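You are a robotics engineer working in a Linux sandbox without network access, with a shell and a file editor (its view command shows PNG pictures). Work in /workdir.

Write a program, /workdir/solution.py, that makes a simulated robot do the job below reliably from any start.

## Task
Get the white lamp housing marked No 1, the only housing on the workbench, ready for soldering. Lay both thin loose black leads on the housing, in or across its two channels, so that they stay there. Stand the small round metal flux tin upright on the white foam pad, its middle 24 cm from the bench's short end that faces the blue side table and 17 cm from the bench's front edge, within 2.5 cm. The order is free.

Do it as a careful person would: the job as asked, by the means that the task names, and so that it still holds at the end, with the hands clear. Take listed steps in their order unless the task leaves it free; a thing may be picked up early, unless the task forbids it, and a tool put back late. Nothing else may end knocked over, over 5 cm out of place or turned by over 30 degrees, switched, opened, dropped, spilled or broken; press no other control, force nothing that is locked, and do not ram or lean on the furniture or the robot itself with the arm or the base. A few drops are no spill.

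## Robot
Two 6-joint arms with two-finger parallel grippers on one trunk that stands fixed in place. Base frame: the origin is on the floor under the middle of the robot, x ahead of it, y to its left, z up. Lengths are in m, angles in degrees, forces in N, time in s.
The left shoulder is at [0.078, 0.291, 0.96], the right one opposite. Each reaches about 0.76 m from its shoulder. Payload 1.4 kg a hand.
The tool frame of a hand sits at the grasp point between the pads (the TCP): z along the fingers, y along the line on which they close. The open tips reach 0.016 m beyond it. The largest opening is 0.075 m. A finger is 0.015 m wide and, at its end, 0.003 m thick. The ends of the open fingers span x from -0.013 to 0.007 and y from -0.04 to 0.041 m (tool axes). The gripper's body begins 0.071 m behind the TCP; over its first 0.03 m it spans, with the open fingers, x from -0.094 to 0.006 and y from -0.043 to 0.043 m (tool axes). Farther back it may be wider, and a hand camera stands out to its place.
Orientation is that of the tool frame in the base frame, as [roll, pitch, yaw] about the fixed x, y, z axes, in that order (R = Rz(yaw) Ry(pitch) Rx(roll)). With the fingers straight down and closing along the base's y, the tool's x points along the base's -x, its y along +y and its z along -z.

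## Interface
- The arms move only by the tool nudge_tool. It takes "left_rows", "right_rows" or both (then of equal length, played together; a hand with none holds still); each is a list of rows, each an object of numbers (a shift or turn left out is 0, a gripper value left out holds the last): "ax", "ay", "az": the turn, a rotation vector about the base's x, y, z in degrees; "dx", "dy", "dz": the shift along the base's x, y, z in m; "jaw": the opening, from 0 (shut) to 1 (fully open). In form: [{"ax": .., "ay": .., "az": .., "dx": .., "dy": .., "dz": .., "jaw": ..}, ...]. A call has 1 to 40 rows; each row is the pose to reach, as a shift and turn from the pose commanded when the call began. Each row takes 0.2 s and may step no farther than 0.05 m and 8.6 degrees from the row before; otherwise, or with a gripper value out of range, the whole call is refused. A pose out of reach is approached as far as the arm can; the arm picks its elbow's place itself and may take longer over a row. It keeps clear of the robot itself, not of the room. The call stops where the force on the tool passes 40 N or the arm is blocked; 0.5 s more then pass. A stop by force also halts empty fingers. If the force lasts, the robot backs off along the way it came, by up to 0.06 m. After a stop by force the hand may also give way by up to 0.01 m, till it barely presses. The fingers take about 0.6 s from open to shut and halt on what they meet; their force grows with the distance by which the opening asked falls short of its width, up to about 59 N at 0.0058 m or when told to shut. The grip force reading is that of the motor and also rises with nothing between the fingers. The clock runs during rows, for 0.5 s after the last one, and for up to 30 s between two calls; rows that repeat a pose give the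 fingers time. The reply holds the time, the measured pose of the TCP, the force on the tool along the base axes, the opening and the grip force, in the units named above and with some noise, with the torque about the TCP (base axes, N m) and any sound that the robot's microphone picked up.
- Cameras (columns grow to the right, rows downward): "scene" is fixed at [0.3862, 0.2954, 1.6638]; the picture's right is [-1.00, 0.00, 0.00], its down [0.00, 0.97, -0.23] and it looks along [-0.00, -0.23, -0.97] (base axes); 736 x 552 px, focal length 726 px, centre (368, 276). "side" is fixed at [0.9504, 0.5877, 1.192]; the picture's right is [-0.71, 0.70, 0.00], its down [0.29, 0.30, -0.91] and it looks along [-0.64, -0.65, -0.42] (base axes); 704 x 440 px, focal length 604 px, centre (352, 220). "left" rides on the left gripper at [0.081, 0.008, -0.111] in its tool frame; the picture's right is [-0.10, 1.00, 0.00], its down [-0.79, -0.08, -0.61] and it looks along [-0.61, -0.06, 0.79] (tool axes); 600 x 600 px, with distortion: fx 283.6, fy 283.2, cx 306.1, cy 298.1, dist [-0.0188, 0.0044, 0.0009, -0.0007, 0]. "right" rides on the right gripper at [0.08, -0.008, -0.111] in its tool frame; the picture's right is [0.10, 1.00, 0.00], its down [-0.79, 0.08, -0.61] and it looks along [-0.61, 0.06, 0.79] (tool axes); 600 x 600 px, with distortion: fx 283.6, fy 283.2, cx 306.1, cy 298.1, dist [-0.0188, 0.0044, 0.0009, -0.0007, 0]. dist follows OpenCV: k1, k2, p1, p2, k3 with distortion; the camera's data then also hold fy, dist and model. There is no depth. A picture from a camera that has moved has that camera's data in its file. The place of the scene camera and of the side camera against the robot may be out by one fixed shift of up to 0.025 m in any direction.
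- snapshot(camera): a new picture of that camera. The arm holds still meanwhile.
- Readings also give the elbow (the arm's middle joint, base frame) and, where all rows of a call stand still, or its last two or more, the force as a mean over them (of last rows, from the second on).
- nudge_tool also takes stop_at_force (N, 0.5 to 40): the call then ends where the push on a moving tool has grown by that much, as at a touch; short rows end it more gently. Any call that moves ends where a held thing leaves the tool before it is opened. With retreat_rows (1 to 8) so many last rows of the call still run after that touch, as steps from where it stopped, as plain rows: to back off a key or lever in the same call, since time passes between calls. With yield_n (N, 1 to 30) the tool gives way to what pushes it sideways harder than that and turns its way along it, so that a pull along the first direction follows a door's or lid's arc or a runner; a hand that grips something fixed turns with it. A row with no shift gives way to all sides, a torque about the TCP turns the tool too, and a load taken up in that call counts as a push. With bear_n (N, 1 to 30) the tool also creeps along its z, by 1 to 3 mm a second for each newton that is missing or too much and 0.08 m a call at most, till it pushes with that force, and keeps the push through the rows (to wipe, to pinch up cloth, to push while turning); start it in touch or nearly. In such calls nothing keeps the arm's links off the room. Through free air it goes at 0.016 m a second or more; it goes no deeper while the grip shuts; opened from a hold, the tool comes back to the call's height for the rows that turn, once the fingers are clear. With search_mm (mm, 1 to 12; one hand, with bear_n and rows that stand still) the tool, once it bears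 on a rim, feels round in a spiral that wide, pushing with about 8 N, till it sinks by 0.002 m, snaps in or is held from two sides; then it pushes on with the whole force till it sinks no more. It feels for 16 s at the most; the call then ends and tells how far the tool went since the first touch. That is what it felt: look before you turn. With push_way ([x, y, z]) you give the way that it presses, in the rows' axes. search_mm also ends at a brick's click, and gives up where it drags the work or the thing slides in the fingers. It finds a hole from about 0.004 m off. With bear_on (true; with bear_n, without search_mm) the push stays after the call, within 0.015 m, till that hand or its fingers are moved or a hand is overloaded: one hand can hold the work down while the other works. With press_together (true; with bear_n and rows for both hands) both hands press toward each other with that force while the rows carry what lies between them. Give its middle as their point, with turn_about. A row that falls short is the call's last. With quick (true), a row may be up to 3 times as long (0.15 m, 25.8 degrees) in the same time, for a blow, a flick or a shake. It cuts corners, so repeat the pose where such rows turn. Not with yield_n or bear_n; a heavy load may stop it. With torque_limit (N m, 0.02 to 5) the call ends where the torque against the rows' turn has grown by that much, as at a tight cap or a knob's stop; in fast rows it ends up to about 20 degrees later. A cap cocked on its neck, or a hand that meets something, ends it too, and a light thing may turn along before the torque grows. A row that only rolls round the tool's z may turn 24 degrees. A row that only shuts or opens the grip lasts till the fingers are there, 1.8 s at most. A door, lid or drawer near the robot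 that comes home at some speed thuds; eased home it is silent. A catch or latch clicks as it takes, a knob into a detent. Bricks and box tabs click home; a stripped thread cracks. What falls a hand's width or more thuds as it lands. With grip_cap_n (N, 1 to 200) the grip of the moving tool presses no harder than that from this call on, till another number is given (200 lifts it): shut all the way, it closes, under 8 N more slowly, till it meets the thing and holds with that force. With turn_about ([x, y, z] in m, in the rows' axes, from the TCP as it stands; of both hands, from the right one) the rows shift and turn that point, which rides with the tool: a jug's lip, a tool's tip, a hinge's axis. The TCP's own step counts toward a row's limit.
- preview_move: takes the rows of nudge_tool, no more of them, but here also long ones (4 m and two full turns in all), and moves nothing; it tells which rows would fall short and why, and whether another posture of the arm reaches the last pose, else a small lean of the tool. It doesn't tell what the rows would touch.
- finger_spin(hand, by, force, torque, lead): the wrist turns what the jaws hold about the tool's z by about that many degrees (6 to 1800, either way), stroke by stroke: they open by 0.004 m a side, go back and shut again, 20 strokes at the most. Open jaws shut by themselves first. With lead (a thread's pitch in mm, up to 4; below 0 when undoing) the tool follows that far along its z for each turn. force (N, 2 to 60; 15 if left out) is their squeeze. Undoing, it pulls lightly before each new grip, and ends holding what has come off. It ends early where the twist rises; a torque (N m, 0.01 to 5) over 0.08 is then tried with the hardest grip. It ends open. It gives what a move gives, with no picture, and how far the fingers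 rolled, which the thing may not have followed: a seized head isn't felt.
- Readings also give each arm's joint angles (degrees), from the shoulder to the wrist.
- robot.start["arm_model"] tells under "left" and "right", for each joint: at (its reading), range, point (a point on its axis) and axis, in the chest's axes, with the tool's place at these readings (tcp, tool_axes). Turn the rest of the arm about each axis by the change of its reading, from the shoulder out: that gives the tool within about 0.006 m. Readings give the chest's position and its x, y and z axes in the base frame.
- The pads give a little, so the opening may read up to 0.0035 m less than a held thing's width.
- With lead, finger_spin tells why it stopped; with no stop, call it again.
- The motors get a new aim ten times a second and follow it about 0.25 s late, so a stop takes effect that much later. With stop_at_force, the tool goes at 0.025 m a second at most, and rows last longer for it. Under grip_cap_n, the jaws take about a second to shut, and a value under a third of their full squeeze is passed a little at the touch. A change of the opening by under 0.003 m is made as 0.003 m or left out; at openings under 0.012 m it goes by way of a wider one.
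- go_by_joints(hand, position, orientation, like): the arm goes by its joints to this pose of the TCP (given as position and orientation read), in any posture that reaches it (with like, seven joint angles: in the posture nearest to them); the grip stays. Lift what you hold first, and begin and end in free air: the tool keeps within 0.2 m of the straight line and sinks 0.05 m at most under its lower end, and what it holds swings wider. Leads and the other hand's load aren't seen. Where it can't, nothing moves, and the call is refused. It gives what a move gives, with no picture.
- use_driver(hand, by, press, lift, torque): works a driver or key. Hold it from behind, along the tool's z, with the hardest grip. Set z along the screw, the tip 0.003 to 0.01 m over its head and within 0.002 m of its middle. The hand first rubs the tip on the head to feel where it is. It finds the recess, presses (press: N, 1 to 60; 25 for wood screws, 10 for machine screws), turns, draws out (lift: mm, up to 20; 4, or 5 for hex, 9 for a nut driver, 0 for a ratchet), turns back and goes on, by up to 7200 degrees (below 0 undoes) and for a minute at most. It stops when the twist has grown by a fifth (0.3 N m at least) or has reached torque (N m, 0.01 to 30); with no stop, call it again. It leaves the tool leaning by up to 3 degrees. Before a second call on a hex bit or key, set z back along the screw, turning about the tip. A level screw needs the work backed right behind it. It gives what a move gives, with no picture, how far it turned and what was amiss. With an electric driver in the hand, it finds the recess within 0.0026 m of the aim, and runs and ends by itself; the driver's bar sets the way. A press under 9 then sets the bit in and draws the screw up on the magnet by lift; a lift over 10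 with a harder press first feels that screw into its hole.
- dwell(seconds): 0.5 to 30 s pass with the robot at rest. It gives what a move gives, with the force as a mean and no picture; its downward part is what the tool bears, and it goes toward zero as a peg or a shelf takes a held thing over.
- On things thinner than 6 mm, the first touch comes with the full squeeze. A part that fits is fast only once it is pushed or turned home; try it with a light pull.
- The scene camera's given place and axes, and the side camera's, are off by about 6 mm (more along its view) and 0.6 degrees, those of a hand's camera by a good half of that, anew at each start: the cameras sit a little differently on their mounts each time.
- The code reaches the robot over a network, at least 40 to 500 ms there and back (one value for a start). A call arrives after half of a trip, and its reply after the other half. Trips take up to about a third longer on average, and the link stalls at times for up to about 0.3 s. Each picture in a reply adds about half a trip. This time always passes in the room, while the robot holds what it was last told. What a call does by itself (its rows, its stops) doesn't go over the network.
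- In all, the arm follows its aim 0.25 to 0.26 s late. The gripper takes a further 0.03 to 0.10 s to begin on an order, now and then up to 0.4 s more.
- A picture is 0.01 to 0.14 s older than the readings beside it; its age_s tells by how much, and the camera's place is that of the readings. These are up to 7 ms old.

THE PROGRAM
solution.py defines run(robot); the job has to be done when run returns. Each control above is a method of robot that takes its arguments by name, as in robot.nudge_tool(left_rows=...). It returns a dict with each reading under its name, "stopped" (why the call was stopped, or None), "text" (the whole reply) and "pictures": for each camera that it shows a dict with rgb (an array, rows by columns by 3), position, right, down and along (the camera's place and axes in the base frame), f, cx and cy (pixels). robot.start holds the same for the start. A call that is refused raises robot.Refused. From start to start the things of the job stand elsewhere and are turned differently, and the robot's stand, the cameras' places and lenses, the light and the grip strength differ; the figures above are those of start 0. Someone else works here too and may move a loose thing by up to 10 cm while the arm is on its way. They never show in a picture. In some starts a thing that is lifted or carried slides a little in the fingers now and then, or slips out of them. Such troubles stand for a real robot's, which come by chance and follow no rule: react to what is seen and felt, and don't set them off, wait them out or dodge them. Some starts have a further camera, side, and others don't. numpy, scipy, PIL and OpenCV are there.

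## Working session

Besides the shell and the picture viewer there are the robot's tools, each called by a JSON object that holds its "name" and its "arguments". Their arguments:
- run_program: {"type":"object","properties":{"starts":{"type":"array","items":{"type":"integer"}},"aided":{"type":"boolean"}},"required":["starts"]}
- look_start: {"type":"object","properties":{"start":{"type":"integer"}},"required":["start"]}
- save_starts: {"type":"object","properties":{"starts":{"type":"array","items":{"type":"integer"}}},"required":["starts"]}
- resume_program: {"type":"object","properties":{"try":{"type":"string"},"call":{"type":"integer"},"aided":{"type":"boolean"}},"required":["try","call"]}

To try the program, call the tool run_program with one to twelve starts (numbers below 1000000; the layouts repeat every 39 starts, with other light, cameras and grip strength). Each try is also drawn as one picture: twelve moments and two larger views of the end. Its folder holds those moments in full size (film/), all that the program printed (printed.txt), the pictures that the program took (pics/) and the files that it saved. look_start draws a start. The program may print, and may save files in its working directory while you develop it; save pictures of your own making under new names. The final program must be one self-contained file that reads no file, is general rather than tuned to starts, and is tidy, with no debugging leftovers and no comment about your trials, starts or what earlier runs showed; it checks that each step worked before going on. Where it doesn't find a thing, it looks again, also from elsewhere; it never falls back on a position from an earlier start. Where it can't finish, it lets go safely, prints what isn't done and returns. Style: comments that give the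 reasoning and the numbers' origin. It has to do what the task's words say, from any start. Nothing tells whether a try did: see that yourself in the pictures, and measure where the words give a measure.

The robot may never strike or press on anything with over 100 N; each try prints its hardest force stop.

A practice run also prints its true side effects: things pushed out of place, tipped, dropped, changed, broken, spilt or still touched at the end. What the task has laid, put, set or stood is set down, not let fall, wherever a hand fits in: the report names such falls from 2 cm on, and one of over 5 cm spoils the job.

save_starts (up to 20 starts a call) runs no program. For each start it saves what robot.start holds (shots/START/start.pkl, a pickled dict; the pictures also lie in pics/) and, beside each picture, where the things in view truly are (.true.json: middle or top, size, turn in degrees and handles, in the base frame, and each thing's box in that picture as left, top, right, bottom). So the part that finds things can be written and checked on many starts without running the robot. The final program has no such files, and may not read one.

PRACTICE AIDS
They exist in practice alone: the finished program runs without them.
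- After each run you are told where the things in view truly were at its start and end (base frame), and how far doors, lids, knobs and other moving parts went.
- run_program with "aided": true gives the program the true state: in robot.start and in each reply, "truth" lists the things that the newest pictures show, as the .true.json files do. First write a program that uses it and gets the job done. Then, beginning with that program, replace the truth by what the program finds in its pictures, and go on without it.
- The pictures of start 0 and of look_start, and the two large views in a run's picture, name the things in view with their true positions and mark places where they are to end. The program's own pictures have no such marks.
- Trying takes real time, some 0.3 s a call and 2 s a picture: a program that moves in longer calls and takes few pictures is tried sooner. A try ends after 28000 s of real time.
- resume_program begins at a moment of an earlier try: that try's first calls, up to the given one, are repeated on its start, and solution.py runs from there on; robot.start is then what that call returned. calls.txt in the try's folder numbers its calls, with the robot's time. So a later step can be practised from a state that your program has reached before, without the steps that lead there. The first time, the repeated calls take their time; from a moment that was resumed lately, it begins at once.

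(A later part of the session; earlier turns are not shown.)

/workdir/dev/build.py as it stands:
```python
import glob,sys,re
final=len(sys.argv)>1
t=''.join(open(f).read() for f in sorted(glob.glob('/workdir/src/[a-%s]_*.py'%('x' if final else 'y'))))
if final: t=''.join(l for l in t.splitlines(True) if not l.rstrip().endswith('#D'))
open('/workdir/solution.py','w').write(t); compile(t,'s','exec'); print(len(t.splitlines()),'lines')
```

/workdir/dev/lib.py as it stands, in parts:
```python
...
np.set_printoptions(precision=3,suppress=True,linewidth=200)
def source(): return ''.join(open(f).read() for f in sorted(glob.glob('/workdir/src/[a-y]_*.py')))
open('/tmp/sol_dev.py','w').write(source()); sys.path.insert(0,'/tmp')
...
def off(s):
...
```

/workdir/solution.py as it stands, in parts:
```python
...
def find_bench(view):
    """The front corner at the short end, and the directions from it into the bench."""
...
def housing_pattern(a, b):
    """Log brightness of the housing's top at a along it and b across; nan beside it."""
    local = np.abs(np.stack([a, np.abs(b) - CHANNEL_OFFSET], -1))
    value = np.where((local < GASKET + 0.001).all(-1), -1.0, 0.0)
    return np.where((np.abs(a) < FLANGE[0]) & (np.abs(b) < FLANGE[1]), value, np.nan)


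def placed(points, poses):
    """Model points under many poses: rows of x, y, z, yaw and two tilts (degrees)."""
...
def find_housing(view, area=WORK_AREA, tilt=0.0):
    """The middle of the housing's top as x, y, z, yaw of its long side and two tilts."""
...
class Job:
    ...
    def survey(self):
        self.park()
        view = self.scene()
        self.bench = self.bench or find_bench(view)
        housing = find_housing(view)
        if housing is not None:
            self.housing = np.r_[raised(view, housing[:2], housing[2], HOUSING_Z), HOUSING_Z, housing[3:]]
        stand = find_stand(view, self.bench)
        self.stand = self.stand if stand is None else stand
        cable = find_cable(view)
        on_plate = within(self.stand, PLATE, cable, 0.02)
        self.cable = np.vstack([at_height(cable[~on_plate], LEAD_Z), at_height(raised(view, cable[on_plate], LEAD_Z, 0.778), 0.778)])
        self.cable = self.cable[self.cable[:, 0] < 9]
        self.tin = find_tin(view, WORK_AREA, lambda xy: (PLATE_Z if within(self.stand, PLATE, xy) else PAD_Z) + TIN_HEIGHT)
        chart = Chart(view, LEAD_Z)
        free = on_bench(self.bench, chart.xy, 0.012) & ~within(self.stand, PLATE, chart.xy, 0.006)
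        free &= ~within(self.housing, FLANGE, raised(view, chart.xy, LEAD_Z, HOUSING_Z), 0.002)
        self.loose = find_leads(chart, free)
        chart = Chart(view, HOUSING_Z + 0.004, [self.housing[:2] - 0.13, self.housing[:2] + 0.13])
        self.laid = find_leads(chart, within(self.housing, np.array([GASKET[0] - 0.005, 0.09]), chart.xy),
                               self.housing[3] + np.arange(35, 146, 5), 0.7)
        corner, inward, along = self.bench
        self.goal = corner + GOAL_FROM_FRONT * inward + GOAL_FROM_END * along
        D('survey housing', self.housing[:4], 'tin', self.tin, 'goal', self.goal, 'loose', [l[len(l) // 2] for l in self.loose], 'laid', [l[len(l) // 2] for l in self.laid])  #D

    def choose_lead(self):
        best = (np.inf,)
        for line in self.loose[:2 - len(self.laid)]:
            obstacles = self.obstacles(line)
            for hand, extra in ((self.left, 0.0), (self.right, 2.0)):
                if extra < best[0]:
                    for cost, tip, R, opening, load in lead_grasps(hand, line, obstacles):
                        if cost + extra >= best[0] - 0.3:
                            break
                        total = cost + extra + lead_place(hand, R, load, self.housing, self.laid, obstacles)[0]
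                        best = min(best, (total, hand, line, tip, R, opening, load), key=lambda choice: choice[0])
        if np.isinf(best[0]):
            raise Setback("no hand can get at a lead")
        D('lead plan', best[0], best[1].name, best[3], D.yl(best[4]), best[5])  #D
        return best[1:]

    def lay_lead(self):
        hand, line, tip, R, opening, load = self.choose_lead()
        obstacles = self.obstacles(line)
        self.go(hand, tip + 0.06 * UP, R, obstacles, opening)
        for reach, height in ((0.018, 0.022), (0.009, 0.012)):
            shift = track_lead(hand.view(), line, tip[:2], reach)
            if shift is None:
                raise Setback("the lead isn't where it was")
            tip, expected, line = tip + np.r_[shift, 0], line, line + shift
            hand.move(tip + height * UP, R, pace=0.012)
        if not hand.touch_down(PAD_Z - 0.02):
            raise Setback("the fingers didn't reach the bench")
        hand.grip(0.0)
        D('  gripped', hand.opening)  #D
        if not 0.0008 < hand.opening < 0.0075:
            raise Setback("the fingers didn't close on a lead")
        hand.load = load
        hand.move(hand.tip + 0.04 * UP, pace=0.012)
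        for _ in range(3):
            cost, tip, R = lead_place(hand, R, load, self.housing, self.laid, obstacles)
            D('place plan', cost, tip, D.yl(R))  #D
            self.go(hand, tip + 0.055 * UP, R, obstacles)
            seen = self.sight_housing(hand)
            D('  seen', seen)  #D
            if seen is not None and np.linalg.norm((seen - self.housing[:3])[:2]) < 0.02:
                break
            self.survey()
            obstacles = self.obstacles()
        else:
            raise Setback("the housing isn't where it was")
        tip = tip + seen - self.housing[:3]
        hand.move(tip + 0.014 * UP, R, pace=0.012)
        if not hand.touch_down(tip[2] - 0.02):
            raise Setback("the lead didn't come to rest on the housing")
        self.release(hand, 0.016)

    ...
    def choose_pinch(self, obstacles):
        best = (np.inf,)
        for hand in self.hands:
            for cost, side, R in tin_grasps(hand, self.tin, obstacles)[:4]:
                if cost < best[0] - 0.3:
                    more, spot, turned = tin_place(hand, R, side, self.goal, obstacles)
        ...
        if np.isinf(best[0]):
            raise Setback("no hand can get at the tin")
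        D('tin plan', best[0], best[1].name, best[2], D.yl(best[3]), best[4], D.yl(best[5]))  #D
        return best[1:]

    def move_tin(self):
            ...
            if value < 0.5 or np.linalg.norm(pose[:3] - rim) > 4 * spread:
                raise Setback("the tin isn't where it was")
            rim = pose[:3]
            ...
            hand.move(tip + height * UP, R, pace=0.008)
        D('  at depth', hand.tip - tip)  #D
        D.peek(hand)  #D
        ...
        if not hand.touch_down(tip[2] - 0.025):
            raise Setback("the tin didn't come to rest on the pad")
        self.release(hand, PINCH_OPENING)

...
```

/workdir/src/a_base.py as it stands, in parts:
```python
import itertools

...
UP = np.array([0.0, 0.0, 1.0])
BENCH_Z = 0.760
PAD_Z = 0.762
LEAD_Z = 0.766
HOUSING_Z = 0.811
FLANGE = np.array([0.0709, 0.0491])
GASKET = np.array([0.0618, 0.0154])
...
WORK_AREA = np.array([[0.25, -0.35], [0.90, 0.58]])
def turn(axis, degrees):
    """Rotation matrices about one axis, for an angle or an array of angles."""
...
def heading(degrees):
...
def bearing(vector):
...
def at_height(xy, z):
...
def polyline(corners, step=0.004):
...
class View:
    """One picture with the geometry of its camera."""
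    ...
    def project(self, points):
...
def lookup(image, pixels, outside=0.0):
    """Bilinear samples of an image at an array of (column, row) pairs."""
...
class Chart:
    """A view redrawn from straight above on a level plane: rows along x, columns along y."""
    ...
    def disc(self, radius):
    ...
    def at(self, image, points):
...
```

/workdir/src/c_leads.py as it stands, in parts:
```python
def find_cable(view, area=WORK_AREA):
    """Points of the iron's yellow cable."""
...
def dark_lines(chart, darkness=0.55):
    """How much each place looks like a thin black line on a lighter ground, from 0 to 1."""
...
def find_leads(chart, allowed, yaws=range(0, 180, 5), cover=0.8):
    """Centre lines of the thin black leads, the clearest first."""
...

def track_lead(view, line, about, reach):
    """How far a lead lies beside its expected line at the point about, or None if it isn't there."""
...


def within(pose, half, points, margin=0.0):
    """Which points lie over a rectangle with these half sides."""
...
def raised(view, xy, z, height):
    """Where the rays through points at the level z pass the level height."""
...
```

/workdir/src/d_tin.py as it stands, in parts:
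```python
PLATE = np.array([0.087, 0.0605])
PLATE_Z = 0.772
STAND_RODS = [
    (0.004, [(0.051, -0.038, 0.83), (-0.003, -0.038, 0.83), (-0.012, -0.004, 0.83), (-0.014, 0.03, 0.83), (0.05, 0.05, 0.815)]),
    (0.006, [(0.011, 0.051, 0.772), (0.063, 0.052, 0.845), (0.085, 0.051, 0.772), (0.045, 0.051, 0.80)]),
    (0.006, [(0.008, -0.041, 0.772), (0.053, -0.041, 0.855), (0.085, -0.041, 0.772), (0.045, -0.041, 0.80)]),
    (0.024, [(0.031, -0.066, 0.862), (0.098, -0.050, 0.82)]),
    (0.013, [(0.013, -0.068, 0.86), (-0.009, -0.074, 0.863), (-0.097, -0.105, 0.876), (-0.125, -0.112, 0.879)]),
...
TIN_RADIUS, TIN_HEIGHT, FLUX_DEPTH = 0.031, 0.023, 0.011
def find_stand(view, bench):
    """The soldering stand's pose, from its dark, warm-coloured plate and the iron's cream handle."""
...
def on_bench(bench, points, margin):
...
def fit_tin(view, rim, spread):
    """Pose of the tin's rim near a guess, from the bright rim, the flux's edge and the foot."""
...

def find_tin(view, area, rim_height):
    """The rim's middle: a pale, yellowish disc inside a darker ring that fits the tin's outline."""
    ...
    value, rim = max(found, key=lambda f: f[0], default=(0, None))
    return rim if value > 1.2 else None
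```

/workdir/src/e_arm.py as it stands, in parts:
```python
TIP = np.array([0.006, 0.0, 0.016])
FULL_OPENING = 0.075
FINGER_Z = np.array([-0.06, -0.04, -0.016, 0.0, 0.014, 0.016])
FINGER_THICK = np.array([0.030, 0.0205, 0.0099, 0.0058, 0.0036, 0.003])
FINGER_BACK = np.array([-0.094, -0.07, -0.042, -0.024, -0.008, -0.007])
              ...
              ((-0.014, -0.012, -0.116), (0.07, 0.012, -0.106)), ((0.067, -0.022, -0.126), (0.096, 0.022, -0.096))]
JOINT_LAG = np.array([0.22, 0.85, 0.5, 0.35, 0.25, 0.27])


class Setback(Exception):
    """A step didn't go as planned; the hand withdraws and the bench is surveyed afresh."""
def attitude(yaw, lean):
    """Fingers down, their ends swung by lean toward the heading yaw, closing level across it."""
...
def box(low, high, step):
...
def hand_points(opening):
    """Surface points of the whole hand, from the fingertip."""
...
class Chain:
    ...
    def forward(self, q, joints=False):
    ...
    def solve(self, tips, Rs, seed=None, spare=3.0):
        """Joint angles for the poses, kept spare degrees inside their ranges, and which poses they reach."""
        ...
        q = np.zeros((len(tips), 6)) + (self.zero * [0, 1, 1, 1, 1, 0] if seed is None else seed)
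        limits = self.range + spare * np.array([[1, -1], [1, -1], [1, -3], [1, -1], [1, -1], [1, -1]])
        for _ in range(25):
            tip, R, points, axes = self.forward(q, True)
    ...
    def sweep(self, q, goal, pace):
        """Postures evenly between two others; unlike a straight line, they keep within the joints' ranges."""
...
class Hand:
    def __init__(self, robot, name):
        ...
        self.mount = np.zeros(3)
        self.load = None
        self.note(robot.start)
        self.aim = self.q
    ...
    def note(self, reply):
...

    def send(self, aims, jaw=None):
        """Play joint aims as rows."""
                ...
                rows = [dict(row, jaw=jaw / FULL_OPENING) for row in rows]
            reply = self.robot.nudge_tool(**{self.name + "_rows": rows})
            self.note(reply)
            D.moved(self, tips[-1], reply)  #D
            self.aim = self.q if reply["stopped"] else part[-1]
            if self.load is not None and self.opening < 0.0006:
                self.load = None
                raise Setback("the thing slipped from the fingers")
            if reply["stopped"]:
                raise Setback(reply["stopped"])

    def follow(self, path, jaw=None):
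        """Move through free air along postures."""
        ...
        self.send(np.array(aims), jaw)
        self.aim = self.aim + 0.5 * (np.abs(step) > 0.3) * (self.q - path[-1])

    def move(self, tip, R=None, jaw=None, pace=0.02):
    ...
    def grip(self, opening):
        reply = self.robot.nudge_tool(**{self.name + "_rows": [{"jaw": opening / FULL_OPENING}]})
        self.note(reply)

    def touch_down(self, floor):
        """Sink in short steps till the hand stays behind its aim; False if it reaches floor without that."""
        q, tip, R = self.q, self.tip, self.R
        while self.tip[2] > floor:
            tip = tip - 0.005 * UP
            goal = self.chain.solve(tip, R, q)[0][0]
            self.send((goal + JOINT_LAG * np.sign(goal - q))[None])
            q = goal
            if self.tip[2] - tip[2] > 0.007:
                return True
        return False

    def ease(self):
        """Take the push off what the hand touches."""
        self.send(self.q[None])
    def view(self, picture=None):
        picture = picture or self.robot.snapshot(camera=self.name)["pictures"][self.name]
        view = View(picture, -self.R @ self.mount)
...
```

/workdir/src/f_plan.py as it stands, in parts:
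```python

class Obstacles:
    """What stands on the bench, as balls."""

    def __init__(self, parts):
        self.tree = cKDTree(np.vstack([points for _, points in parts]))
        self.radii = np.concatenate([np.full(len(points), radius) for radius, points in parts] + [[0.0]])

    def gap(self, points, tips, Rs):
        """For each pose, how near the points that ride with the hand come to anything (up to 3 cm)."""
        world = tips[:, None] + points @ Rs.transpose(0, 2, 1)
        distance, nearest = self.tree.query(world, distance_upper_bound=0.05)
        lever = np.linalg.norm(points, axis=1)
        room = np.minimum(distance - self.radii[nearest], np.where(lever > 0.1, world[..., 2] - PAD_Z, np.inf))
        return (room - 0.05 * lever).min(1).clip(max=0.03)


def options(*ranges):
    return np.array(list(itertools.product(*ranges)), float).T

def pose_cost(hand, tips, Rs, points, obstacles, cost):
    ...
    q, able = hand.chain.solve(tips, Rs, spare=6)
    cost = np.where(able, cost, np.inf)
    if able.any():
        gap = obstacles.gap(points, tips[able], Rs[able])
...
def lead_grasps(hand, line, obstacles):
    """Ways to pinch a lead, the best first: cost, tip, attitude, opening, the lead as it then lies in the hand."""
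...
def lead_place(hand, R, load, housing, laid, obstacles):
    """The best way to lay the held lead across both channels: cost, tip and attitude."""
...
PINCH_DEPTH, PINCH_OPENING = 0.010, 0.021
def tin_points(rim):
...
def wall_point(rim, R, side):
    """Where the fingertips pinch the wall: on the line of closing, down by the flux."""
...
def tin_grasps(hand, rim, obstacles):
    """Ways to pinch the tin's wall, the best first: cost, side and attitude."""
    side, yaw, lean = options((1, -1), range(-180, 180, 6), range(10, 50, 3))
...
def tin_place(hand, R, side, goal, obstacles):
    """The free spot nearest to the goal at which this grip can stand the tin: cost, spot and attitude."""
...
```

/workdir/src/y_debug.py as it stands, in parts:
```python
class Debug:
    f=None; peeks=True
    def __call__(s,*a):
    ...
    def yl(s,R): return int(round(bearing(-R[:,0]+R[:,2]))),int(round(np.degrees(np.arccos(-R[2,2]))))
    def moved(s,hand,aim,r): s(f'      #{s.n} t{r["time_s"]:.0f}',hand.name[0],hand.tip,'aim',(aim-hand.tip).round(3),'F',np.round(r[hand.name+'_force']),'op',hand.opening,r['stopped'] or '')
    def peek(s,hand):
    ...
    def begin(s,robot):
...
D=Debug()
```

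```bash
cd /workdir; cp -r src src_v1; python3 - <<'E'
import re
p='src/e_arm.py'; t=open(p).read()
t=t.replace('''JOINT_LAG = np.array([0.22, 0.85, 0.5, 0.35, 0.25, 0.27])
''','''JOINT_LAG = np.array([0.22, 0.85, 0.5, 0.35, 0.25, 0.27])
ELBOW, LEAST_BEND = 2, 24.0
''')
t=t.replace('''        limits = self.range + spare * np.array([[1, -1], [1, -1], [1, -3], [1, -1], [1, -1], [1, -1]])
''','''        limits = self.range + spare * np.array([1, -1])
        if spare:
            limits[ELBOW, 0] = LEAST_BEND + 3 * spare
''')
t=t.replace('''            reply = self.robot.nudge_tool(**{self.name + "_rows": rows})
            self.note(reply)
            D.moved(self, tips[-1], reply)  #D
            self.aim = self.q if reply["stopped"] else part[-1]
            if self.load is not None and self.opening < 0.0006:
                self.load = None
                raise Setback("the thing slipped from the fingers")
            if reply["stopped"]:
                raise Setback(reply["stopped"])
''','''            self.aim, before = part[-1], self.aim
            try:
                self.play(rows)
            except self.robot.Refused as why:
                self.aim = before
                raise Setback(f"a move was refused: {why}")

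    def play(self, rows):
        reply = self.robot.nudge_tool(**{self.name + "_rows": rows})
        self.note(reply)
        D.moved(self, self.chain.forward(self.aim[None])[0][0], reply)  #D
        if reply["stopped"] and "measured" in reply["stopped"]:
            self.aim = self.q
        if self.load is not None and self.opening < HELD[0]:
            self.load = None
            raise Setback("the thing slipped from the fingers")
        if reply["stopped"]:
            raise Setback(reply["stopped"])
''')
t=t.replace('''self.aim = self.aim + 0.5 * (np.abs(step) > 0.3) * (self.q - path[-1])''','''self.aim = self.aim + 0.5 * (self.q - path[-1])
        D('       miss', ((self.tip - self.chain.forward(path[-1:])[0][0]) * 1000).round(), 'elbow', round(self.q[2]))  #D''')
t=t.replace('''        reply = self.robot.nudge_tool(**{self.name + "_rows": [{"jaw": opening / FULL_OPENING}]})
        self.note(reply)
''','''        self.play([{"jaw": opening / FULL_OPENING}])
''')
a=t.index('    def touch_down'); b=t.index('    def ease')
t=t[:a]+'''    def touch_down(self, floor):
        """Sink in 5 mm steps till two of them together gain under 3.5 mm; False if floor comes first."""
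        q, tip, R, heights = self.q, self.tip, self.R, []
        while self.tip[2] > floor and tip[2] > floor - 0.02:
            tip = tip - 0.005 * UP
            goal = self.chain.solve(tip, R, q)[0][0]
            self.send((goal + JOINT_LAG * np.sign(goal - q))[None])
            q = goal
            heights.append(self.tip[2])
            if len(heights) > 2 and heights[-3] - heights[-1] < 0.0035:
                return True
        return False

'''+t[b:]
t=t.replace('''FULL_OPENING = 0.075
''','''FULL_OPENING = 0.075
HELD = (0.0007, 0.0075)
''')
t=t.replace('''        self.load = None
        self.note(robot.start)''','''        self.load = self.refuge = None
        self.tried = []
        self.note(robot.start)''')
open(p,'w').write(t)

p='src/c_leads.py'; t=open(p).read()
a=t.index('def track_lead'); b=t.index('def within')
t=t[:a]+'''def track_lead(view, line, about, aside, lengthwise):
    """How far a lead lies from its expected line, judged near the point about; None if it isn't there."""
    chart = Chart(view, LEAD_Z, [line.min(0) - 0.07, line.max(0) + 0.07])
    ridge, seen = dark_lines(chart, 0.4), ndimage.binary_erosion(chart.seen, iterations=5)
    along, across = heading(bearing(line[-1] - line[0]) + np.array([0.0, 90.0]))[:, :2]
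    a, b, twist = options(np.linspace(-lengthwise, lengthwise, 1 + round(lengthwise / 0.0025)),
                          np.linspace(-aside, aside, 61), range(-10, 11, 2))
    shifts = a[:, None] * along + b[:, None] * across
    lines = about + shifts[:, None] + (line - about) @ turn(UP, twist)[:, :2, :2].transpose(0, 2, 1)
    weight = (0.5 if lengthwise else 0.1) + np.exp(-(np.linalg.norm(line - about, axis=1) / 0.03) ** 2)
    match = chart.at(np.where(seen, cv2.GaussianBlur(ridge, (0, 0), 1.5), 0.5), lines) @ weight / weight.sum()
    best = (match - 50 * (shifts ** 2).sum(1)).argmax()
    visible = chart.at(seen, lines[best][None])
    found = chart.at(cv2.dilate(ridge, chart.disc(0.005)), lines[best][None])
    D('  track', a[best], b[best], twist[best], 'seen', visible.mean(), 'cover', (found * visible).sum() / (visible.sum() + 1e-9))  #D
    return shifts[best] if visible.mean() > 0.3 and (found * visible).sum() > 0.75 * visible.sum() else None


'''+t[b:]
open(p,'w').write(t)

p='src/f_plan.py'; t=open(p).read()
a=t.index('class Obstacles'); b=t.index('def options')
t=t[:a]+'''class Obstacles:
    """What stands on the bench, as balls; shift is how far from them a hand's camera has found the things."""

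    def __init__(self, parts):
        self.tree = cKDTree(np.vstack([np.zeros((1, 3))] + [points for _, points in parts]))
        self.radii = np.concatenate([[0.0]] + [np.full(len(points), radius) for radius, points in parts] + [[0.0]])
        self.shift = np.zeros(3)

    def gap(self, points, tips, Rs):
        """For each pose, how near the points that ride with the hand come to anything (up to 4 cm)."""
        world = tips[:, None] + points @ Rs.transpose(0, 2, 1) - self.shift
        distance, nearest = self.tree.query(world, distance_upper_bound=0.06)
        lever = np.linalg.norm(points, axis=1)
        room = np.minimum(distance - self.radii[nearest], np.where(lever > 0.1, world[..., 2] - PAD_Z, np.inf))
        return (room - 0.05 * lever).min(1).clip(max=0.04)


'''+t[b:]
t=t.replace('''    cost = np.where(able, cost, np.inf)
''','''    cost = np.where(able, cost + ((52 - q[:, ELBOW]).clip(0) / 15) ** 2, np.inf)
    for tip, R in hand.tried:
        cost += 2 * np.exp(-((tips - tip) ** 2).sum(1) / 0.02 ** 2 - ((Rs - R) ** 2).sum((1, 2)) / 0.5 ** 2)
''')
open(p,'w').write(t)
E
cat > src/g_job.py <<'E'


GOAL_FROM_END, GOAL_FROM_FRONT = 0.24, 0.17
GOAL_SLACK = 0.013


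class Survey:
    """What is where on the bench, gathered from one view or more."""

    def __init__(self, earlier=None):
        self.earlier = earlier
        self.bench = earlier and earlier.bench
        self.housing = self.stand = self.tin = None
        self.cable, self.loose, self.laid = np.zeros((0, 3)), [], []

    def missing(self):
        found = {"the bench's corner": self.bench, "the housing": self.housing, "the iron's stand": self.stand,
                 "the tin": self.tin, "a lead": True if len(self.loose + self.laid) >= 2 else None}
        return [name for name, thing in found.items() if thing is None]

    def read(self, view):
        """Look in this view for whatever is still missing."""
        self.bench = self.bench or find_bench(view)
        if self.housing is None:
            pose = find_housing(view)
            if pose is not None:
                self.housing = np.r_[raised(view, pose[:2], pose[2], HOUSING_Z), HOUSING_Z, pose[3:]]
        if self.stand is None and self.bench:
            self.stand = find_stand(view, self.bench)
        if not len(self.cable):
            cable = find_cable(view)
            height = np.where(self.on_plate(cable, 0.02), PLATE_Z + 0.006, LEAD_Z)
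            self.cable = at_height(raised(view, cable, LEAD_Z, height[:, None]), height)
        if self.tin is None:
            self.tin = find_tin(view, WORK_AREA, self.rim_height)
        if self.bench and self.housing is not None and len(self.loose + self.laid) < 2:
            self.read_leads(view)

    def read_leads(self, view):
        def add(lines, found):
            for line in found:
                known = self.laid + self.loose
                apart = min((np.median(cKDTree(other).query(line)[0]) for other in known), default=1.0)
                if len(known) < 2 and apart > (0.004 if all(any(k is f for f in found) for k in known) else 0.012):
                    lines.append(line)

        chart = Chart(view, HOUSING_Z + 0.004, [self.housing[:2] - 0.13, self.housing[:2] + 0.13])
        band = within(self.housing, np.array([GASKET[0] - 0.005, 0.09]), chart.xy)
        across = find_leads(chart, band, self.housing[3] + np.arange(35, 146, 5), 0.6)
        add(self.laid, [line for line in across if within(self.housing, FLANGE, line.mean(0), -0.012)])
        solid = np.zeros_like(view.hidden)
        for parts in (self.housing_parts(), self.stand_parts()):
            if parts:
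                cv2.fillConvexPoly(solid, cv2.convexHull(np.int32(view.project(np.vstack([p for _, p in parts[:6]])))), 1.0)
        chart = Chart(view, LEAD_Z)
        clear = cv2.dilate(lookup(solid, view.project(at_height(chart.xy, LEAD_Z))), chart.disc(0.004)) == 0
        add(self.loose, find_leads(chart, clear & on_bench(self.bench, chart.xy, 0.012)))

    def on_plate(self, xy, margin=0.0):
        return np.zeros(xy.shape[:-1], bool) if self.stand is None else within(self.stand, PLATE, xy, margin)

    def rim_height(self, xy):
        return (PLATE_Z if self.on_plate(xy) else PAD_Z) + TIN_HEIGHT

    def goal(self):
        corner, inward, along = self.bench
        return corner + GOAL_FROM_FRONT * inward + GOAL_FROM_END * along

    def tin_stands(self):
        return bool(self.bench) and self.tin is not None and np.linalg.norm(self.tin[:2] - self.goal()) < GOAL_SLACK

    def housing_parts(self):
        body = box(np.r_[-FLANGE, BENCH_Z - HOUSING_Z], np.r_[FLANGE, 0.0], 0.006)
        return [] if self.housing is None else [(0.0, placed(body, self.housing[None])[0])]

    def stand_parts(self):
        parts = [(0.0, box(np.r_[-PLATE, BENCH_Z], np.r_[PLATE, PLATE_Z], 0.006))]
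        parts += [(radius, polyline(rod)) for radius, rod in STAND_RODS]
        return [] if self.stand is None else [(radius, placed(points, self.stand[None])[0]) for radius, points in parts]

    def obstacles(self, but=None):
        parts = [(0.003, self.cable)] + self.housing_parts() + self.stand_parts()
        if self.tin is not None and self.tin is not but:
            parts.append((0.0, tin_points(self.tin)))
        parts += [(0.004, at_height(line, LEAD_Z)) for line in self.loose if line is not but]
        parts += [(0.004, at_height(line, HOUSING_Z + 0.004)) for line in self.laid]
        return Obstacles(parts)


def travel(hand, goal, obstacles, jaw=None):
    """Go to a posture by the joints' direct way, lifted over whatever is under it."""
    chain, points = hand.chain, hand_points(max(hand.opening, jaw or 0))
    margin, pace = (0.035, 0.035) if hand.load is None else (0.018, 0.018)
    if hand.load is not None:
        points = np.vstack([points, hand.load])
    path = np.vstack([hand.q, chain.sweep(hand.q, goal, pace)])
    tips, Rs = chain.forward(path)
    heights = np.linspace(tips[0, 2], tips[-1, 2], len(tips))
    for level in np.arange(0.95, heights.min() - 0.01, -0.01):
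        low = np.flatnonzero(heights < level + 0.01)
        if len(low):
            heights[low[obstacles.gap(points, at_height(tips[low], level), Rs[low]) < margin]] = level + 0.01
    heights = ndimage.maximum_filter1d(heights, 3)
    over = chain.solve(at_height(tips, heights), Rs, path)[0]
    up, down = (chain.line(path[k], chain.forward(over[k][None])[0][0], None, pace) for k in (0, -1))
    D(' travel', hand.name, 'to', tips[-1], 'heights', heights[::3].round(2))  #D
    hand.follow(np.vstack([up[:-1], over, down[-2::-1], goal]), jaw)


def go(hand, tip, R, obstacles, jaw=None):
    travel(hand, hand.chain.solve(tip, R)[0][0], obstacles, jaw)


def pinch(hand, what, load, refuge):
    hand.grip(0.0)
    D('  gripped', hand.opening)  #D
    if not HELD[0] < hand.opening < HELD[1]:
        raise Setback(f"the fingers didn't close on {what}")
    hand.load, hand.refuge = load, refuge


def release(hand, opening):
    hand.ease()
    hand.load = None
    hand.grip(opening)
    hand.move(hand.tip + 0.045 * UP, pace=0.012)


class Job:
    def __init__(self, robot):
        self.robot = robot
        self.hands = Hand(robot, "left"), Hand(robot, "right")
        self.shift = np.zeros(3)
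        self.seen = Survey()

    def park(self):
        for hand in self.hands:
            if not hand.parked():
                travel(hand, hand.rest, self.seen.obstacles())

    def fixed_view(self, camera):
        return View(self.robot.snapshot(camera=camera)["pictures"][camera], self.shift)

    def views(self):
        """The bench as the scene camera sees it, and then from elsewhere for as long as more is asked for."""
        self.park()
        if not D.blind:  #D
         yield self.fixed_view("scene")  #D
        yield self.fixed_view("scene")  #F
        if "side" in self.robot.start["pictures"]:
            yield self.fixed_view("side")
        for hand, y in zip(self.hands, (0.17, -0.08)):
            for lean in (0.0, 25.0):
                go(hand, np.array([0.42, y, 0.96]), attitude(0.0, lean), self.seen.obstacles(), 0.01)
                yield hand.view()
            self.park()
        if not D.blind:  #D
         yield self.fixed_view("scene")  #D
        yield self.fixed_view("scene")  #F

    def survey(self):
        seen = Survey(self.seen)
        for view in self.views():
            seen.read(view)
            D('survey missing', seen.missing()) if seen.missing() else 0  #D
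            if not seen.missing():
                break
        self.seen = seen
        D('survey housing', seen.housing, 'tin', seen.tin, 'goal', seen.bench and seen.goal(), 'loose', [l.mean(0) for l in seen.loose], 'laid', [l.mean(0) for l in seen.laid])  #D

    def sight_housing(self, hand):
        """How far from its surveyed place a hand above the housing finds it, or None."""
        middle = self.seen.housing[:3]
        pose = find_housing(hand.view(), [middle[:2] - 0.16, middle[:2] + 0.16], 3.0)
        if pose is None or abs((pose[3] - self.seen.housing[3] + 90) % 180 - 90) > 12:
            return None
        level = Rotation.from_euler("xy", pose[4:], degrees=True).as_matrix()
        return hand.tip + (pose[:3] - hand.tip) @ level - middle

    def calibrate(self):
        shots = [(View(self.robot.start["pictures"][hand.name]), hand.tip, hand.R) for hand in self.hands]
        self.park()
        for hand, shot in zip(self.hands, shots):
            hand.calibrate([shot, (hand.view(), hand.tip, hand.R)])
            D('mount', hand.name, hand.mount)  #D
        hand = self.hands[0]
        for _ in range(3):
            pose = find_housing(self.fixed_view("scene"))
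            if pose is None:
                continue
            self.shift[2] += HOUSING_Z - pose[2]
            self.seen.housing = np.r_[pose[:2], HOUSING_Z, pose[3:]]
            reach = pose[:2] - hand.chain.points[0, :2]
            R = attitude(bearing(reach) + 20, np.interp(np.linalg.norm(reach), [0.43, 0.60], [15, 40]))
            go(hand, at_height(pose, HOUSING_Z + 0.09), R, self.seen.obstacles(), 0.01)
            offset = self.sight_housing(hand)
            self.park()
            again = find_housing(self.fixed_view("scene"))
            if offset is not None and again is not None and np.linalg.norm((again - pose)[:2]) < 0.008:
                self.shift[:2] += offset[:2]
                D('shift', self.shift, 'seen', offset + self.seen.housing[:3])  #D
                return

    def choose_lead(self):
        seen, best = self.seen, (np.inf,)
        for line in seen.loose:
            obstacles = seen.obstacles(line)
            for hand, extra in zip(self.hands, (0.0, 2.0)):
                for cost, tip, R, opening, load in lead_grasps(hand, line, obstacles) if extra < best[0] else []:
                    if cost + extra >= best[0] - 0.3:
                        break
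                    total = cost + extra + lead_place(hand, R, load, seen.housing, seen.laid, obstacles)[0]
                    best = min(best, (total, hand, line, tip, R, opening, load), key=lambda choice: choice[0])
        if np.isinf(best[0]):
            raise Setback("no hand can get at a lead")
        D('lead plan', best[0], best[1].name, best[3], D.yl(best[4]), best[5])  #D
        return best[1:]

    def lay_lead(self):
        hand, line, tip, R, opening, load = self.choose_lead()
        hand.tried.append((tip, R))
        obstacles = self.seen.obstacles(line)
        go(hand, tip + 0.065 * UP, R, obstacles, opening)
        for aside, lengthwise, height in ((0.04, 0.03, 0.024), (0.012, 0.0, 0.013)):
            shift = track_lead(hand.view(), line, tip[:2], aside, lengthwise)
            if shift is None:
                raise Setback("the lead isn't where it was")
            tip, line = tip + np.r_[shift, 0], line + shift
            hand.move(tip + height * UP, R, pace=0.012)
        if not hand.touch_down(PAD_Z - 0.02):
            raise Setback("the fingers didn't reach the bench")
        pinch(hand, "a lead", load, (hand.tip, R))
        hand.move(hand.tip + 0.04 * UP, pace=0.012)
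        for _ in range(3):
            cost, tip, R = lead_place(hand, R, load, self.seen.housing, self.seen.laid, obstacles)
            D('place plan', cost, tip, D.yl(R))  #D
            if np.isinf(cost):
                raise Setback("the hand can't bring the lead to the housing")
            go(hand, tip + 0.055 * UP, R, obstacles)
            offset = self.sight_housing(hand)
            D('  offset', offset)  #D
            if offset is not None and np.linalg.norm(offset[:2]) < 0.03:
                break
            self.follow_housing(hand, offset)
            obstacles = self.seen.obstacles(line)
        else:
            raise Setback("the housing isn't where it was")
        hand.move(tip + offset + 0.015 * UP, R, pace=0.012)
        if not hand.touch_down(tip[2] + offset[2] - 0.02):
            raise Setback("the lead didn't come to rest on the housing")
        release(hand, 0.016)
        hand.tried.pop()

    def follow_housing(self, hand, offset):
        raise Setback("the housing isn't where it was")

    def choose_pinch(self, obstacles):
        best = (np.inf,)
        for hand in self.hands:
            for cost, side, R in tin_grasps(hand, self.seen.tin, obstacles)[:4]:
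                if cost < best[0] - 0.3:
                    more, spot, turned = tin_place(hand, R, side, self.seen.goal(), obstacles)
                    best = min(best, (cost + more, hand, side, R, spot, turned), key=lambda choice: choice[0])
        if np.isinf(best[0]):
            raise Setback("no hand can get at the tin")
        D('tin plan', best[0], best[1].name, best[2], D.yl(best[3]), best[4], D.yl(best[5]))  #D
        return best[1:]

    def move_tin(self):
        rim = self.seen.tin
        obstacles = self.seen.obstacles(rim)
        hand, side, R, spot, turned = self.choose_pinch(obstacles)
        back, tip = -np.cross(R[:, 1], UP), wall_point(rim, R, side)
        hand.tried.append((tip, R))
        go(hand, tip + 0.115 * UP + 0.02 * back, R, obstacles, PINCH_OPENING)
        for spread, standoff in ((0.012, 0.06 * UP + 0.01 * back), (0.005, 0.024 * UP), (0.003, 0.0)):
            pose, value = track_tin(hand.view(), rim, spread)
            D('  tin fit', pose, value)  #D
            if value < 0.55 or np.linalg.norm(pose[:3] - rim) > 4 * spread:
                raise Setback("the tin isn't where it was")
            rim, tip = pose[:3], placed(wall_point(np.zeros(3), R, side)[None], pose[None])[0, 0]
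            hand.move(tip + standoff, R, pace=0.01)
        D('  at depth', hand.tip - tip)  #D
        D.peek(hand)  #D
        obstacles.shift = rim - self.seen.tin
        end = wall_point(spot + obstacles.shift, turned, side)
        pinch(hand, "the tin's wall", (tin_points(rim) - tip) @ R, (end, turned))
        hand.move(hand.tip + 0.018 * UP, pace=0.008)
        hand.move(hand.tip + 0.014 * UP + 0.018 * back, pace=0.008)
        D.peek(hand)  #D
        go(hand, end + 0.025 * UP, turned, obstacles)
        if not hand.touch_down(end[2] - 0.025):
            raise Setback("the tin didn't come to rest on the pad")
        release(hand, PINCH_OPENING)
        hand.tried.pop()

    def withdraw(self, hand):
        """Set down what the hand holds at its safe place, let go and come up."""
        if hand.load is not None:
            tip, R = hand.refuge
            with contextlib.suppress(Setback):
                go(hand, tip + 0.025 * UP, R, self.seen.obstacles())
            with contextlib.suppress(Setback):
                hand.touch_down(PAD_Z - 0.02)
        if not hand.parked():
            hand.load = None
            for _ in range(2):
                with contextlib.suppress(Setback):
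                    return release(hand, max(hand.opening, PINCH_OPENING))

    def attempt(self, step):
        try:
            step()
            return True
        except Setback as why:
            print("Setback:", why)
            D('SETBACK', why)  #D
            for hand in self.hands:
                self.withdraw(hand)
            return False

    def work(self):
        self.attempt(self.calibrate)
        tries = {self.lay_lead: 9, self.move_tin: 7, None: 3}
        while True:
            surveyed, seen = self.attempt(self.survey), self.seen
            if not surveyed:
                step = None
            elif seen.loose and tries[self.lay_lead]:
                step = self.lay_lead
            elif seen.stand is not None and seen.tin is not None and not seen.tin_stands() and tries[self.move_tin]:
                step = self.move_tin
            else:
                break
            if not tries[step]:
                break
            tries[step] -= 1
            if step:
                self.attempt(step)
        self.attempt(self.park)
        self.report()

    def report(self):
        seen = self.seen
        undone = [f"{name} wasn't found" for name in seen.missing()]
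        if len(seen.laid) < 2:
            undone.append(f"{len(seen.laid)} of the 2 leads are seen on the housing")
        if not seen.tin_stands():
            undone.append("the tin isn't seen at its place on the pad")
        print("Not done: " + "; ".join(undone) if undone else "Done: both leads lie on the housing and the tin stands at its place.")


def run(robot):
    robot = D.begin(robot)  #D
    Job(robot).work()
E
python3 - <<'E'
p='/workdir/src/e_arm.py'; t=open(p).read()
t=t.replace('''    def send(self, aims''','''    def parked(self):
        return np.abs(self.q - self.rest).max() < 6

    def send(self, aims''')
open(p,'w').write(t)
p='/workdir/src/a_base.py'; t=open(p).read()
t=t.replace('import itertools','import contextlib\nimport itertools'); open(p,'w').write(t)
p='/workdir/src/y_debug.py'; t=open(p).read()
t=t.replace('peeks=True','peeks=True; blind=False'); open(p,'w').write(t)
p='/workdir/src/d_tin.py'; t=open(p).read()
t+='''

def track_tin(view, rim, spread):
    """The tin's pose near where it is expected, as a hand's camera sees it, and how well it fits."""
    guesses = [rim]
    if spread > 0.008:
        guesses.append(find_tin(view, [rim[:2] - 0.09, rim[:2] + 0.09], lambda xy: rim[2], 0.0))
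    return max((fit_tin(view, guess, [min(spread, 0.008)] * 3 + [3, 3]) for guess in guesses if guess is not None),
               key=lambda found: found[1])
'''
t=t.replace('def find_tin(view, area, rim_height):','def find_tin(view, area, rim_height, least=1.2):').replace('value > 1.2 else','value > least else')
open(p,'w').write(t)
open('/workdir/dev/build.py','w').write('''import glob,sys,re
final=len(sys.argv)>1
def source(final=False):
    t=''.join(open(f).read() for f in sorted(glob.glob('/workdir/src/[a-%s]_*.py'%('x' if final else 'y'))))
    drop='#D' if final else '#F'
    return ''.join(l.replace('  #F\\n','\\n') for l in t.splitlines(True) if not l.rstrip().endswith(drop))
if __name__=='__main__':
    t=source(final); open('/workdir/solution.py','w').write(t); compile(t,'s','exec'); print(len(t.splitlines()),'lines')
''')
p='/workdir/dev/lib.py'; t=open(p).read()
t=t.replace("def source(): return ''.join(open(f).read() for f in sorted(glob.glob('/workdir/src/[a-y]_*.py')))","from build import source"); open(p,'w').write(t)
E
cat > dev/plan.py <<'E'
from lib import *
sh=pickle.load(open('/workdir/dev/shifts.pkl','rb'))
class R: pass
for s in map(int,sys.argv[1:]) if sys.argv[1:] else range(39):
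    r=R(); r.start=load(s); j=S.Job(r); t0=time.time()
    v=S.View(r.start['pictures']['scene'],np.array(sh[s])); j.seen.read(v); out=[s,off(s),j.seen.missing()]
    try:
        for k in range(len(j.seen.loose)):
            hand,line,tip,Rm,op,ld=j.choose_lead(); ob=j.seen.obstacles(line)
            c,t2,R2=S.lead_place(hand,Rm,ld,j.seen.housing,j.seen.laid,ob)
            q=hand.chain.solve(np.array([tip,t2]),np.array([Rm,R2]))[0]
            out.append(f'{hand.name[0]}{S.D.yl(Rm)}>{S.D.yl(R2)[0]} e{q[0,2]:.0f},{q[1,2]:.0f} c{c:.1f}')
            j.seen.loose=[l for l in j.seen.loose if l is not line]; j.seen.laid.append((t2+ld@R2.T)[:,:2])
        for k in range(3):
            if j.seen.tin is None or j.seen.tin_stands(): break
            hand,side,Rm,spot,tu=j.choose_pinch(j.seen.obstacles(j.seen.tin))
            out.append(f'T{hand.name[0]}{side:.0f}{S.D.yl(Rm)}>{S.D.yl(tu)[0]} {(spot[:2]-j.seen.goal()).round(2)}'); j.seen.tin=spot
    except S.Setback as e: out.append(e)
    print(*out,'%.0fs'%(time.time()-t0),flush=True)
E
cd dev; python3 -c "
import pickle; s=pickle.load(open('shifts.pkl','rb')); print(type(s), s[0])"; (python3 plan.py $(seq 0 19) > /tmp/p1 2>&1 &  sleep 2; python3 plan.py $(seq 20 38) > /tmp/p2 2>&1; wait); cat /tmp/p1 /tmp/p2
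```

```text
<class 'dict'> [-0.00603287  0.00570582 -0.00494606]
0 [0. 0.] [] l(21, 24)>-1 e58,54 c0.0 l(-6, 17)>0 e67,60 c0.0 Tr1(42, 46)>42 [-0.02  0.  ] Tl-1(12, 19)>-3 [0. 0.] 8s
1 [0. 0.] [] l(15, 17)>-3 e58,58 c0.3 l(-9, 24)>-7 e45,64 c0.0 Tr1(36, 49)>51 [0. 0.] 6s
2 [ 0.05 -0.05] [] l(2, 31)>-12 e94,54 c0.6 l(11, 38)>-11 e58,53 c0.3 Tr1(42, 46)>42 [-0.04  0.  ] Tl1(30, 19)>30 [-0.02  0.02] Tl1(12, 22)>12 [-0.02  0.  ] 12s
3 [0. 0.] [] l(-15, 17)>-1 e66,58 c0.3 l(-31, 24)>3 e99,50 c0.1 Tr1(42, 49)>42 [ 0.   -0.02] Tl-1(-108, 19)>-108 [0. 0.] 8s
4 [0. 0.] [] l(10, 24)>-5 e61,56 c0.0 l(-93, 17)>2 e81,60 c0.0 Tr1(54, 49)>54 [0. 0.] 7s
5 [-0.05  0.05] [] l(-2, 17)>-4 e91,78 c0.0 l(7, 17)>1 e109,87 c0.0 Tl-1(-42, 31)>-42 [0. 0.] 8s
6 [0. 0.] [] l(8, 17)>5 e61,55 c0.3 l(78, 24)>2 e89,55 c0.0 Tr1(48, 49)>48 [-0.02  0.  ] Tl-1(-120, 19)>-120 [0. 0.] 8s
7 [-0.05  0.05] [] l(12, 17)>-4 e74,78 c0.0 l(4, 24)>-4 e71,99 c0.0 Tl-1(-72, 31)>-72 [0. 0.] 8s
8 [0.05 0.  ] [] l(2, 24)>-2 e78,55 c0.3 l(-15, 31)>-7 e75,53 c0.0 Tr1(36, 49)>36 [-0.04 -0.02] Tl1(30, 19)>30 [-0.02  0.  ] Tl1(18, 22)>18 [0. 0.] 13s
9 [0.05 0.05] [] l(5, 17)>0 e48,54 c0.3 l(14, 24)>10 e47,50 c0.1 Tr1(42, 49)>42 [-0.08 -0.04] Tl1(48, 19)>48 [-0.02  0.  ] Tl1(48, 19)>48 [-0.02  0.  ] 14s
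10 [ 0.05 -0.05] [] l(-63, 31)>-5 e49,55 c0.6 l(-114, 24)>-10 e45,49 c3.8 Tr1(42, 46)>42 [-0.02  0.  ] Tl1(12, 22)>12 [-0.02  0.  ] Tl1(12, 22)>12 [-0.02  0.  ] 22s
11 [0. 0.] [] l(0, 17)>-6 e57,59 c0.3 l(71, 24)>1 e86,57 c0.0 Tr1(48, 46)>48 [-0.02  0.  ] Tl-1(-108, 19)>-108 [0. 0.] 8s
12 [-0.05  0.05] [] l(-75, 17)>2 e86,79 c0.0 l(17, 17)>12 e81,88 c0.0 Tl-1(-66, 31)>-66 [0. 0.] 11s
Traceback (most recent call last):
  File "/workdir/dev/plan.py", line 6, in <module>
    v=S.View(r.start['pictures']['scene'],np.array(sh[s])); j.seen.read(v); out=[s,off(s),j.seen.missing()]
                                                   ~~^^^
KeyError: 13
20 [0.   0.05] [] l(16, 17)>1 e74,59 c0.0 l(-17, 17)>-5 e66,74 c0.0 Tr1(36, 46)>36 [-0.06 -0.04] Tl-1(-84, 19)>-84 [0. 0.] 7s
21 [0. 0.] ['a lead'] l(-20, 24)>-7 e53,62 c0.0 Tr1(42, 49)>42 [-0.02  0.  ] Tl-1(-120, 19)>-105 [0. 0.] 6s
22 [0.05 0.  ] [] l(-51, 24)>2 e76,52 c0.3 l(15, 31)>-1 e68,48 c0.2 Tr1(42, 49)>42 [-0.04 -0.02] Tl1(36, 19)>36 [-0.02  0.  ] Tl1(18, 19)>18 [-0.02  0.  ] 12s
23 [ 0.05 -0.05] [] l(-23, 31)>-7 e77,48 c0.5 l(24, 38)>-12 e50,53 c0.3 Tr1(42, 49)>42 [-0.02  0.  ] Tl1(12, 22)>12 [-0.02  0.  ] Tl1(12, 22)>12 [-0.02  0.  ] 13s
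24 [0.05 0.05] [] l(-4, 17)>-4 e66,53 c0.3 l(-38, 38)>1 e45,80 c0.0 Tr1(42, 43)>42 [-0.1  -0.06] Tl-1(-108, 19)>-63 [0. 0.] 10s
25 [-0.05  0.05] [] l(-32, 17)>2 e100,76 c0.0 l(-2, 17)>-3 e83,88 c0.0 Tl-1(-66, 31)>-66 [0. 0.] 11s
26 [0. 0.] [] l(-39, 17)>1 e76,55 c0.3 l(-71, 31)>-3 e45,72 c0.0 Tr1(42, 49)>42 [-0.02  0.  ] Tl-1(24, 19)>9 [0. 0.] 9s
27 [0. 0.] [] l(2, 17)>-5 e88,59 c0.3 l(2, 24)>1 e69,51 c0.1 Tr1(48, 49)>48 [-0.02  0.  ] Tl-1(-120, 19)>-120 [0. 0.] 11s
28 [0. 0.] [] l(-52, 17)>-4 e74,59 c0.3 l(23, 31)>-8 e47,79 c0.0 Tr1(42, 49)>42 [ 0.   -0.02] Tl-1(-108, 19)>-108 [0. 0.] 11s
29 [0.   0.05] [] l(-17, 17)>-5 e73,62 c0.0 l(17, 17)>3 e79,72 c0.0 Tr1(42, 49)>42 [-0.06 -0.02] Tl-1(48, 19)>33 [0. 0.] 11s
30 [0. 0.] [] l(-36, 17)>3 e79,55 c0.3 l(-2, 24)>-4 e58,61 c0.0 Tr1(36, 49)>51 [0. 0.] 7s
31 [0.   0.05] [] l(-16, 17)>-4 e72,62 c0.0 l(78, 17)>0 e92,75 c0.0 Tr1(42, 49)>42 [-0.06 -0.02] Tl-1(66, 19)>21 [0. 0.] 11s
32 [0. 0.] [] l(15, 17)>1 e66,60 c0.3 l(-26, 24)>-1 e88,55 c0.0 Tr1(42, 46)>42 [-0.02 -0.02] Tl-1(18, 19)>18 [0. 0.] 9s
33 [0.05 0.  ] [] l(13, 24)>-5 e65,52 c0.3 l(43, 31)>1 e77,49 c0.2 Tr1(48, 49)>33 [-0.04 -0.04] Tl1(18, 19)>18 [-0.02  0.  ] Tl1(24, 19)>24 [-0.02  0.  ] 18s
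34 [0.05 0.  ] [] l(-23, 24)>0 e77,50 c0.4 l(7, 31)>-8 e71,51 c0.3 Tr1(48, 49)>33 [-0.04 -0.04] Tl1(24, 19)>24 [-0.02  0.  ] Tl1(24, 19)>24 [-0.02  0.  ] 17s
35 [ 0.05 -0.05] [] l(-53, 31)>-4 e57,49 c0.4 l(-28, 38)>-11 e55,47 c0.5 Tr1(42, 49)>42 [-0.02  0.  ] Tl1(6, 25)>6 [0. 0.] 10s
36 [ 0.05 -0.05] [] l(-38, 31)>-15 e63,53 c0.6 l(0, 38)>-8 e97,48 c0.4 Tr1(54, 46)>39 [-0.02 -0.02] Tl-1(-30, 25)>-45 [0. 0.] 9s
37 [0. 0.] [] l(-2, 17)>2 e81,59 c0.3 l(5, 24)>-3 e97,55 c0.0 Tr1(48, 49)>48 [-0.02  0.  ] Tl-1(-108, 19)>-108 [0. 0.] 8s
38 [ 0.05 -0.05] [] l(-30, 31)>-13 e77,52 c0.6 l(30, 38)>-7 e44,52 c0.0 Tr1(42, 49)>42 [-0.02  0.  ] Tl1(6, 25)>6 [0. 0.] 9s
```

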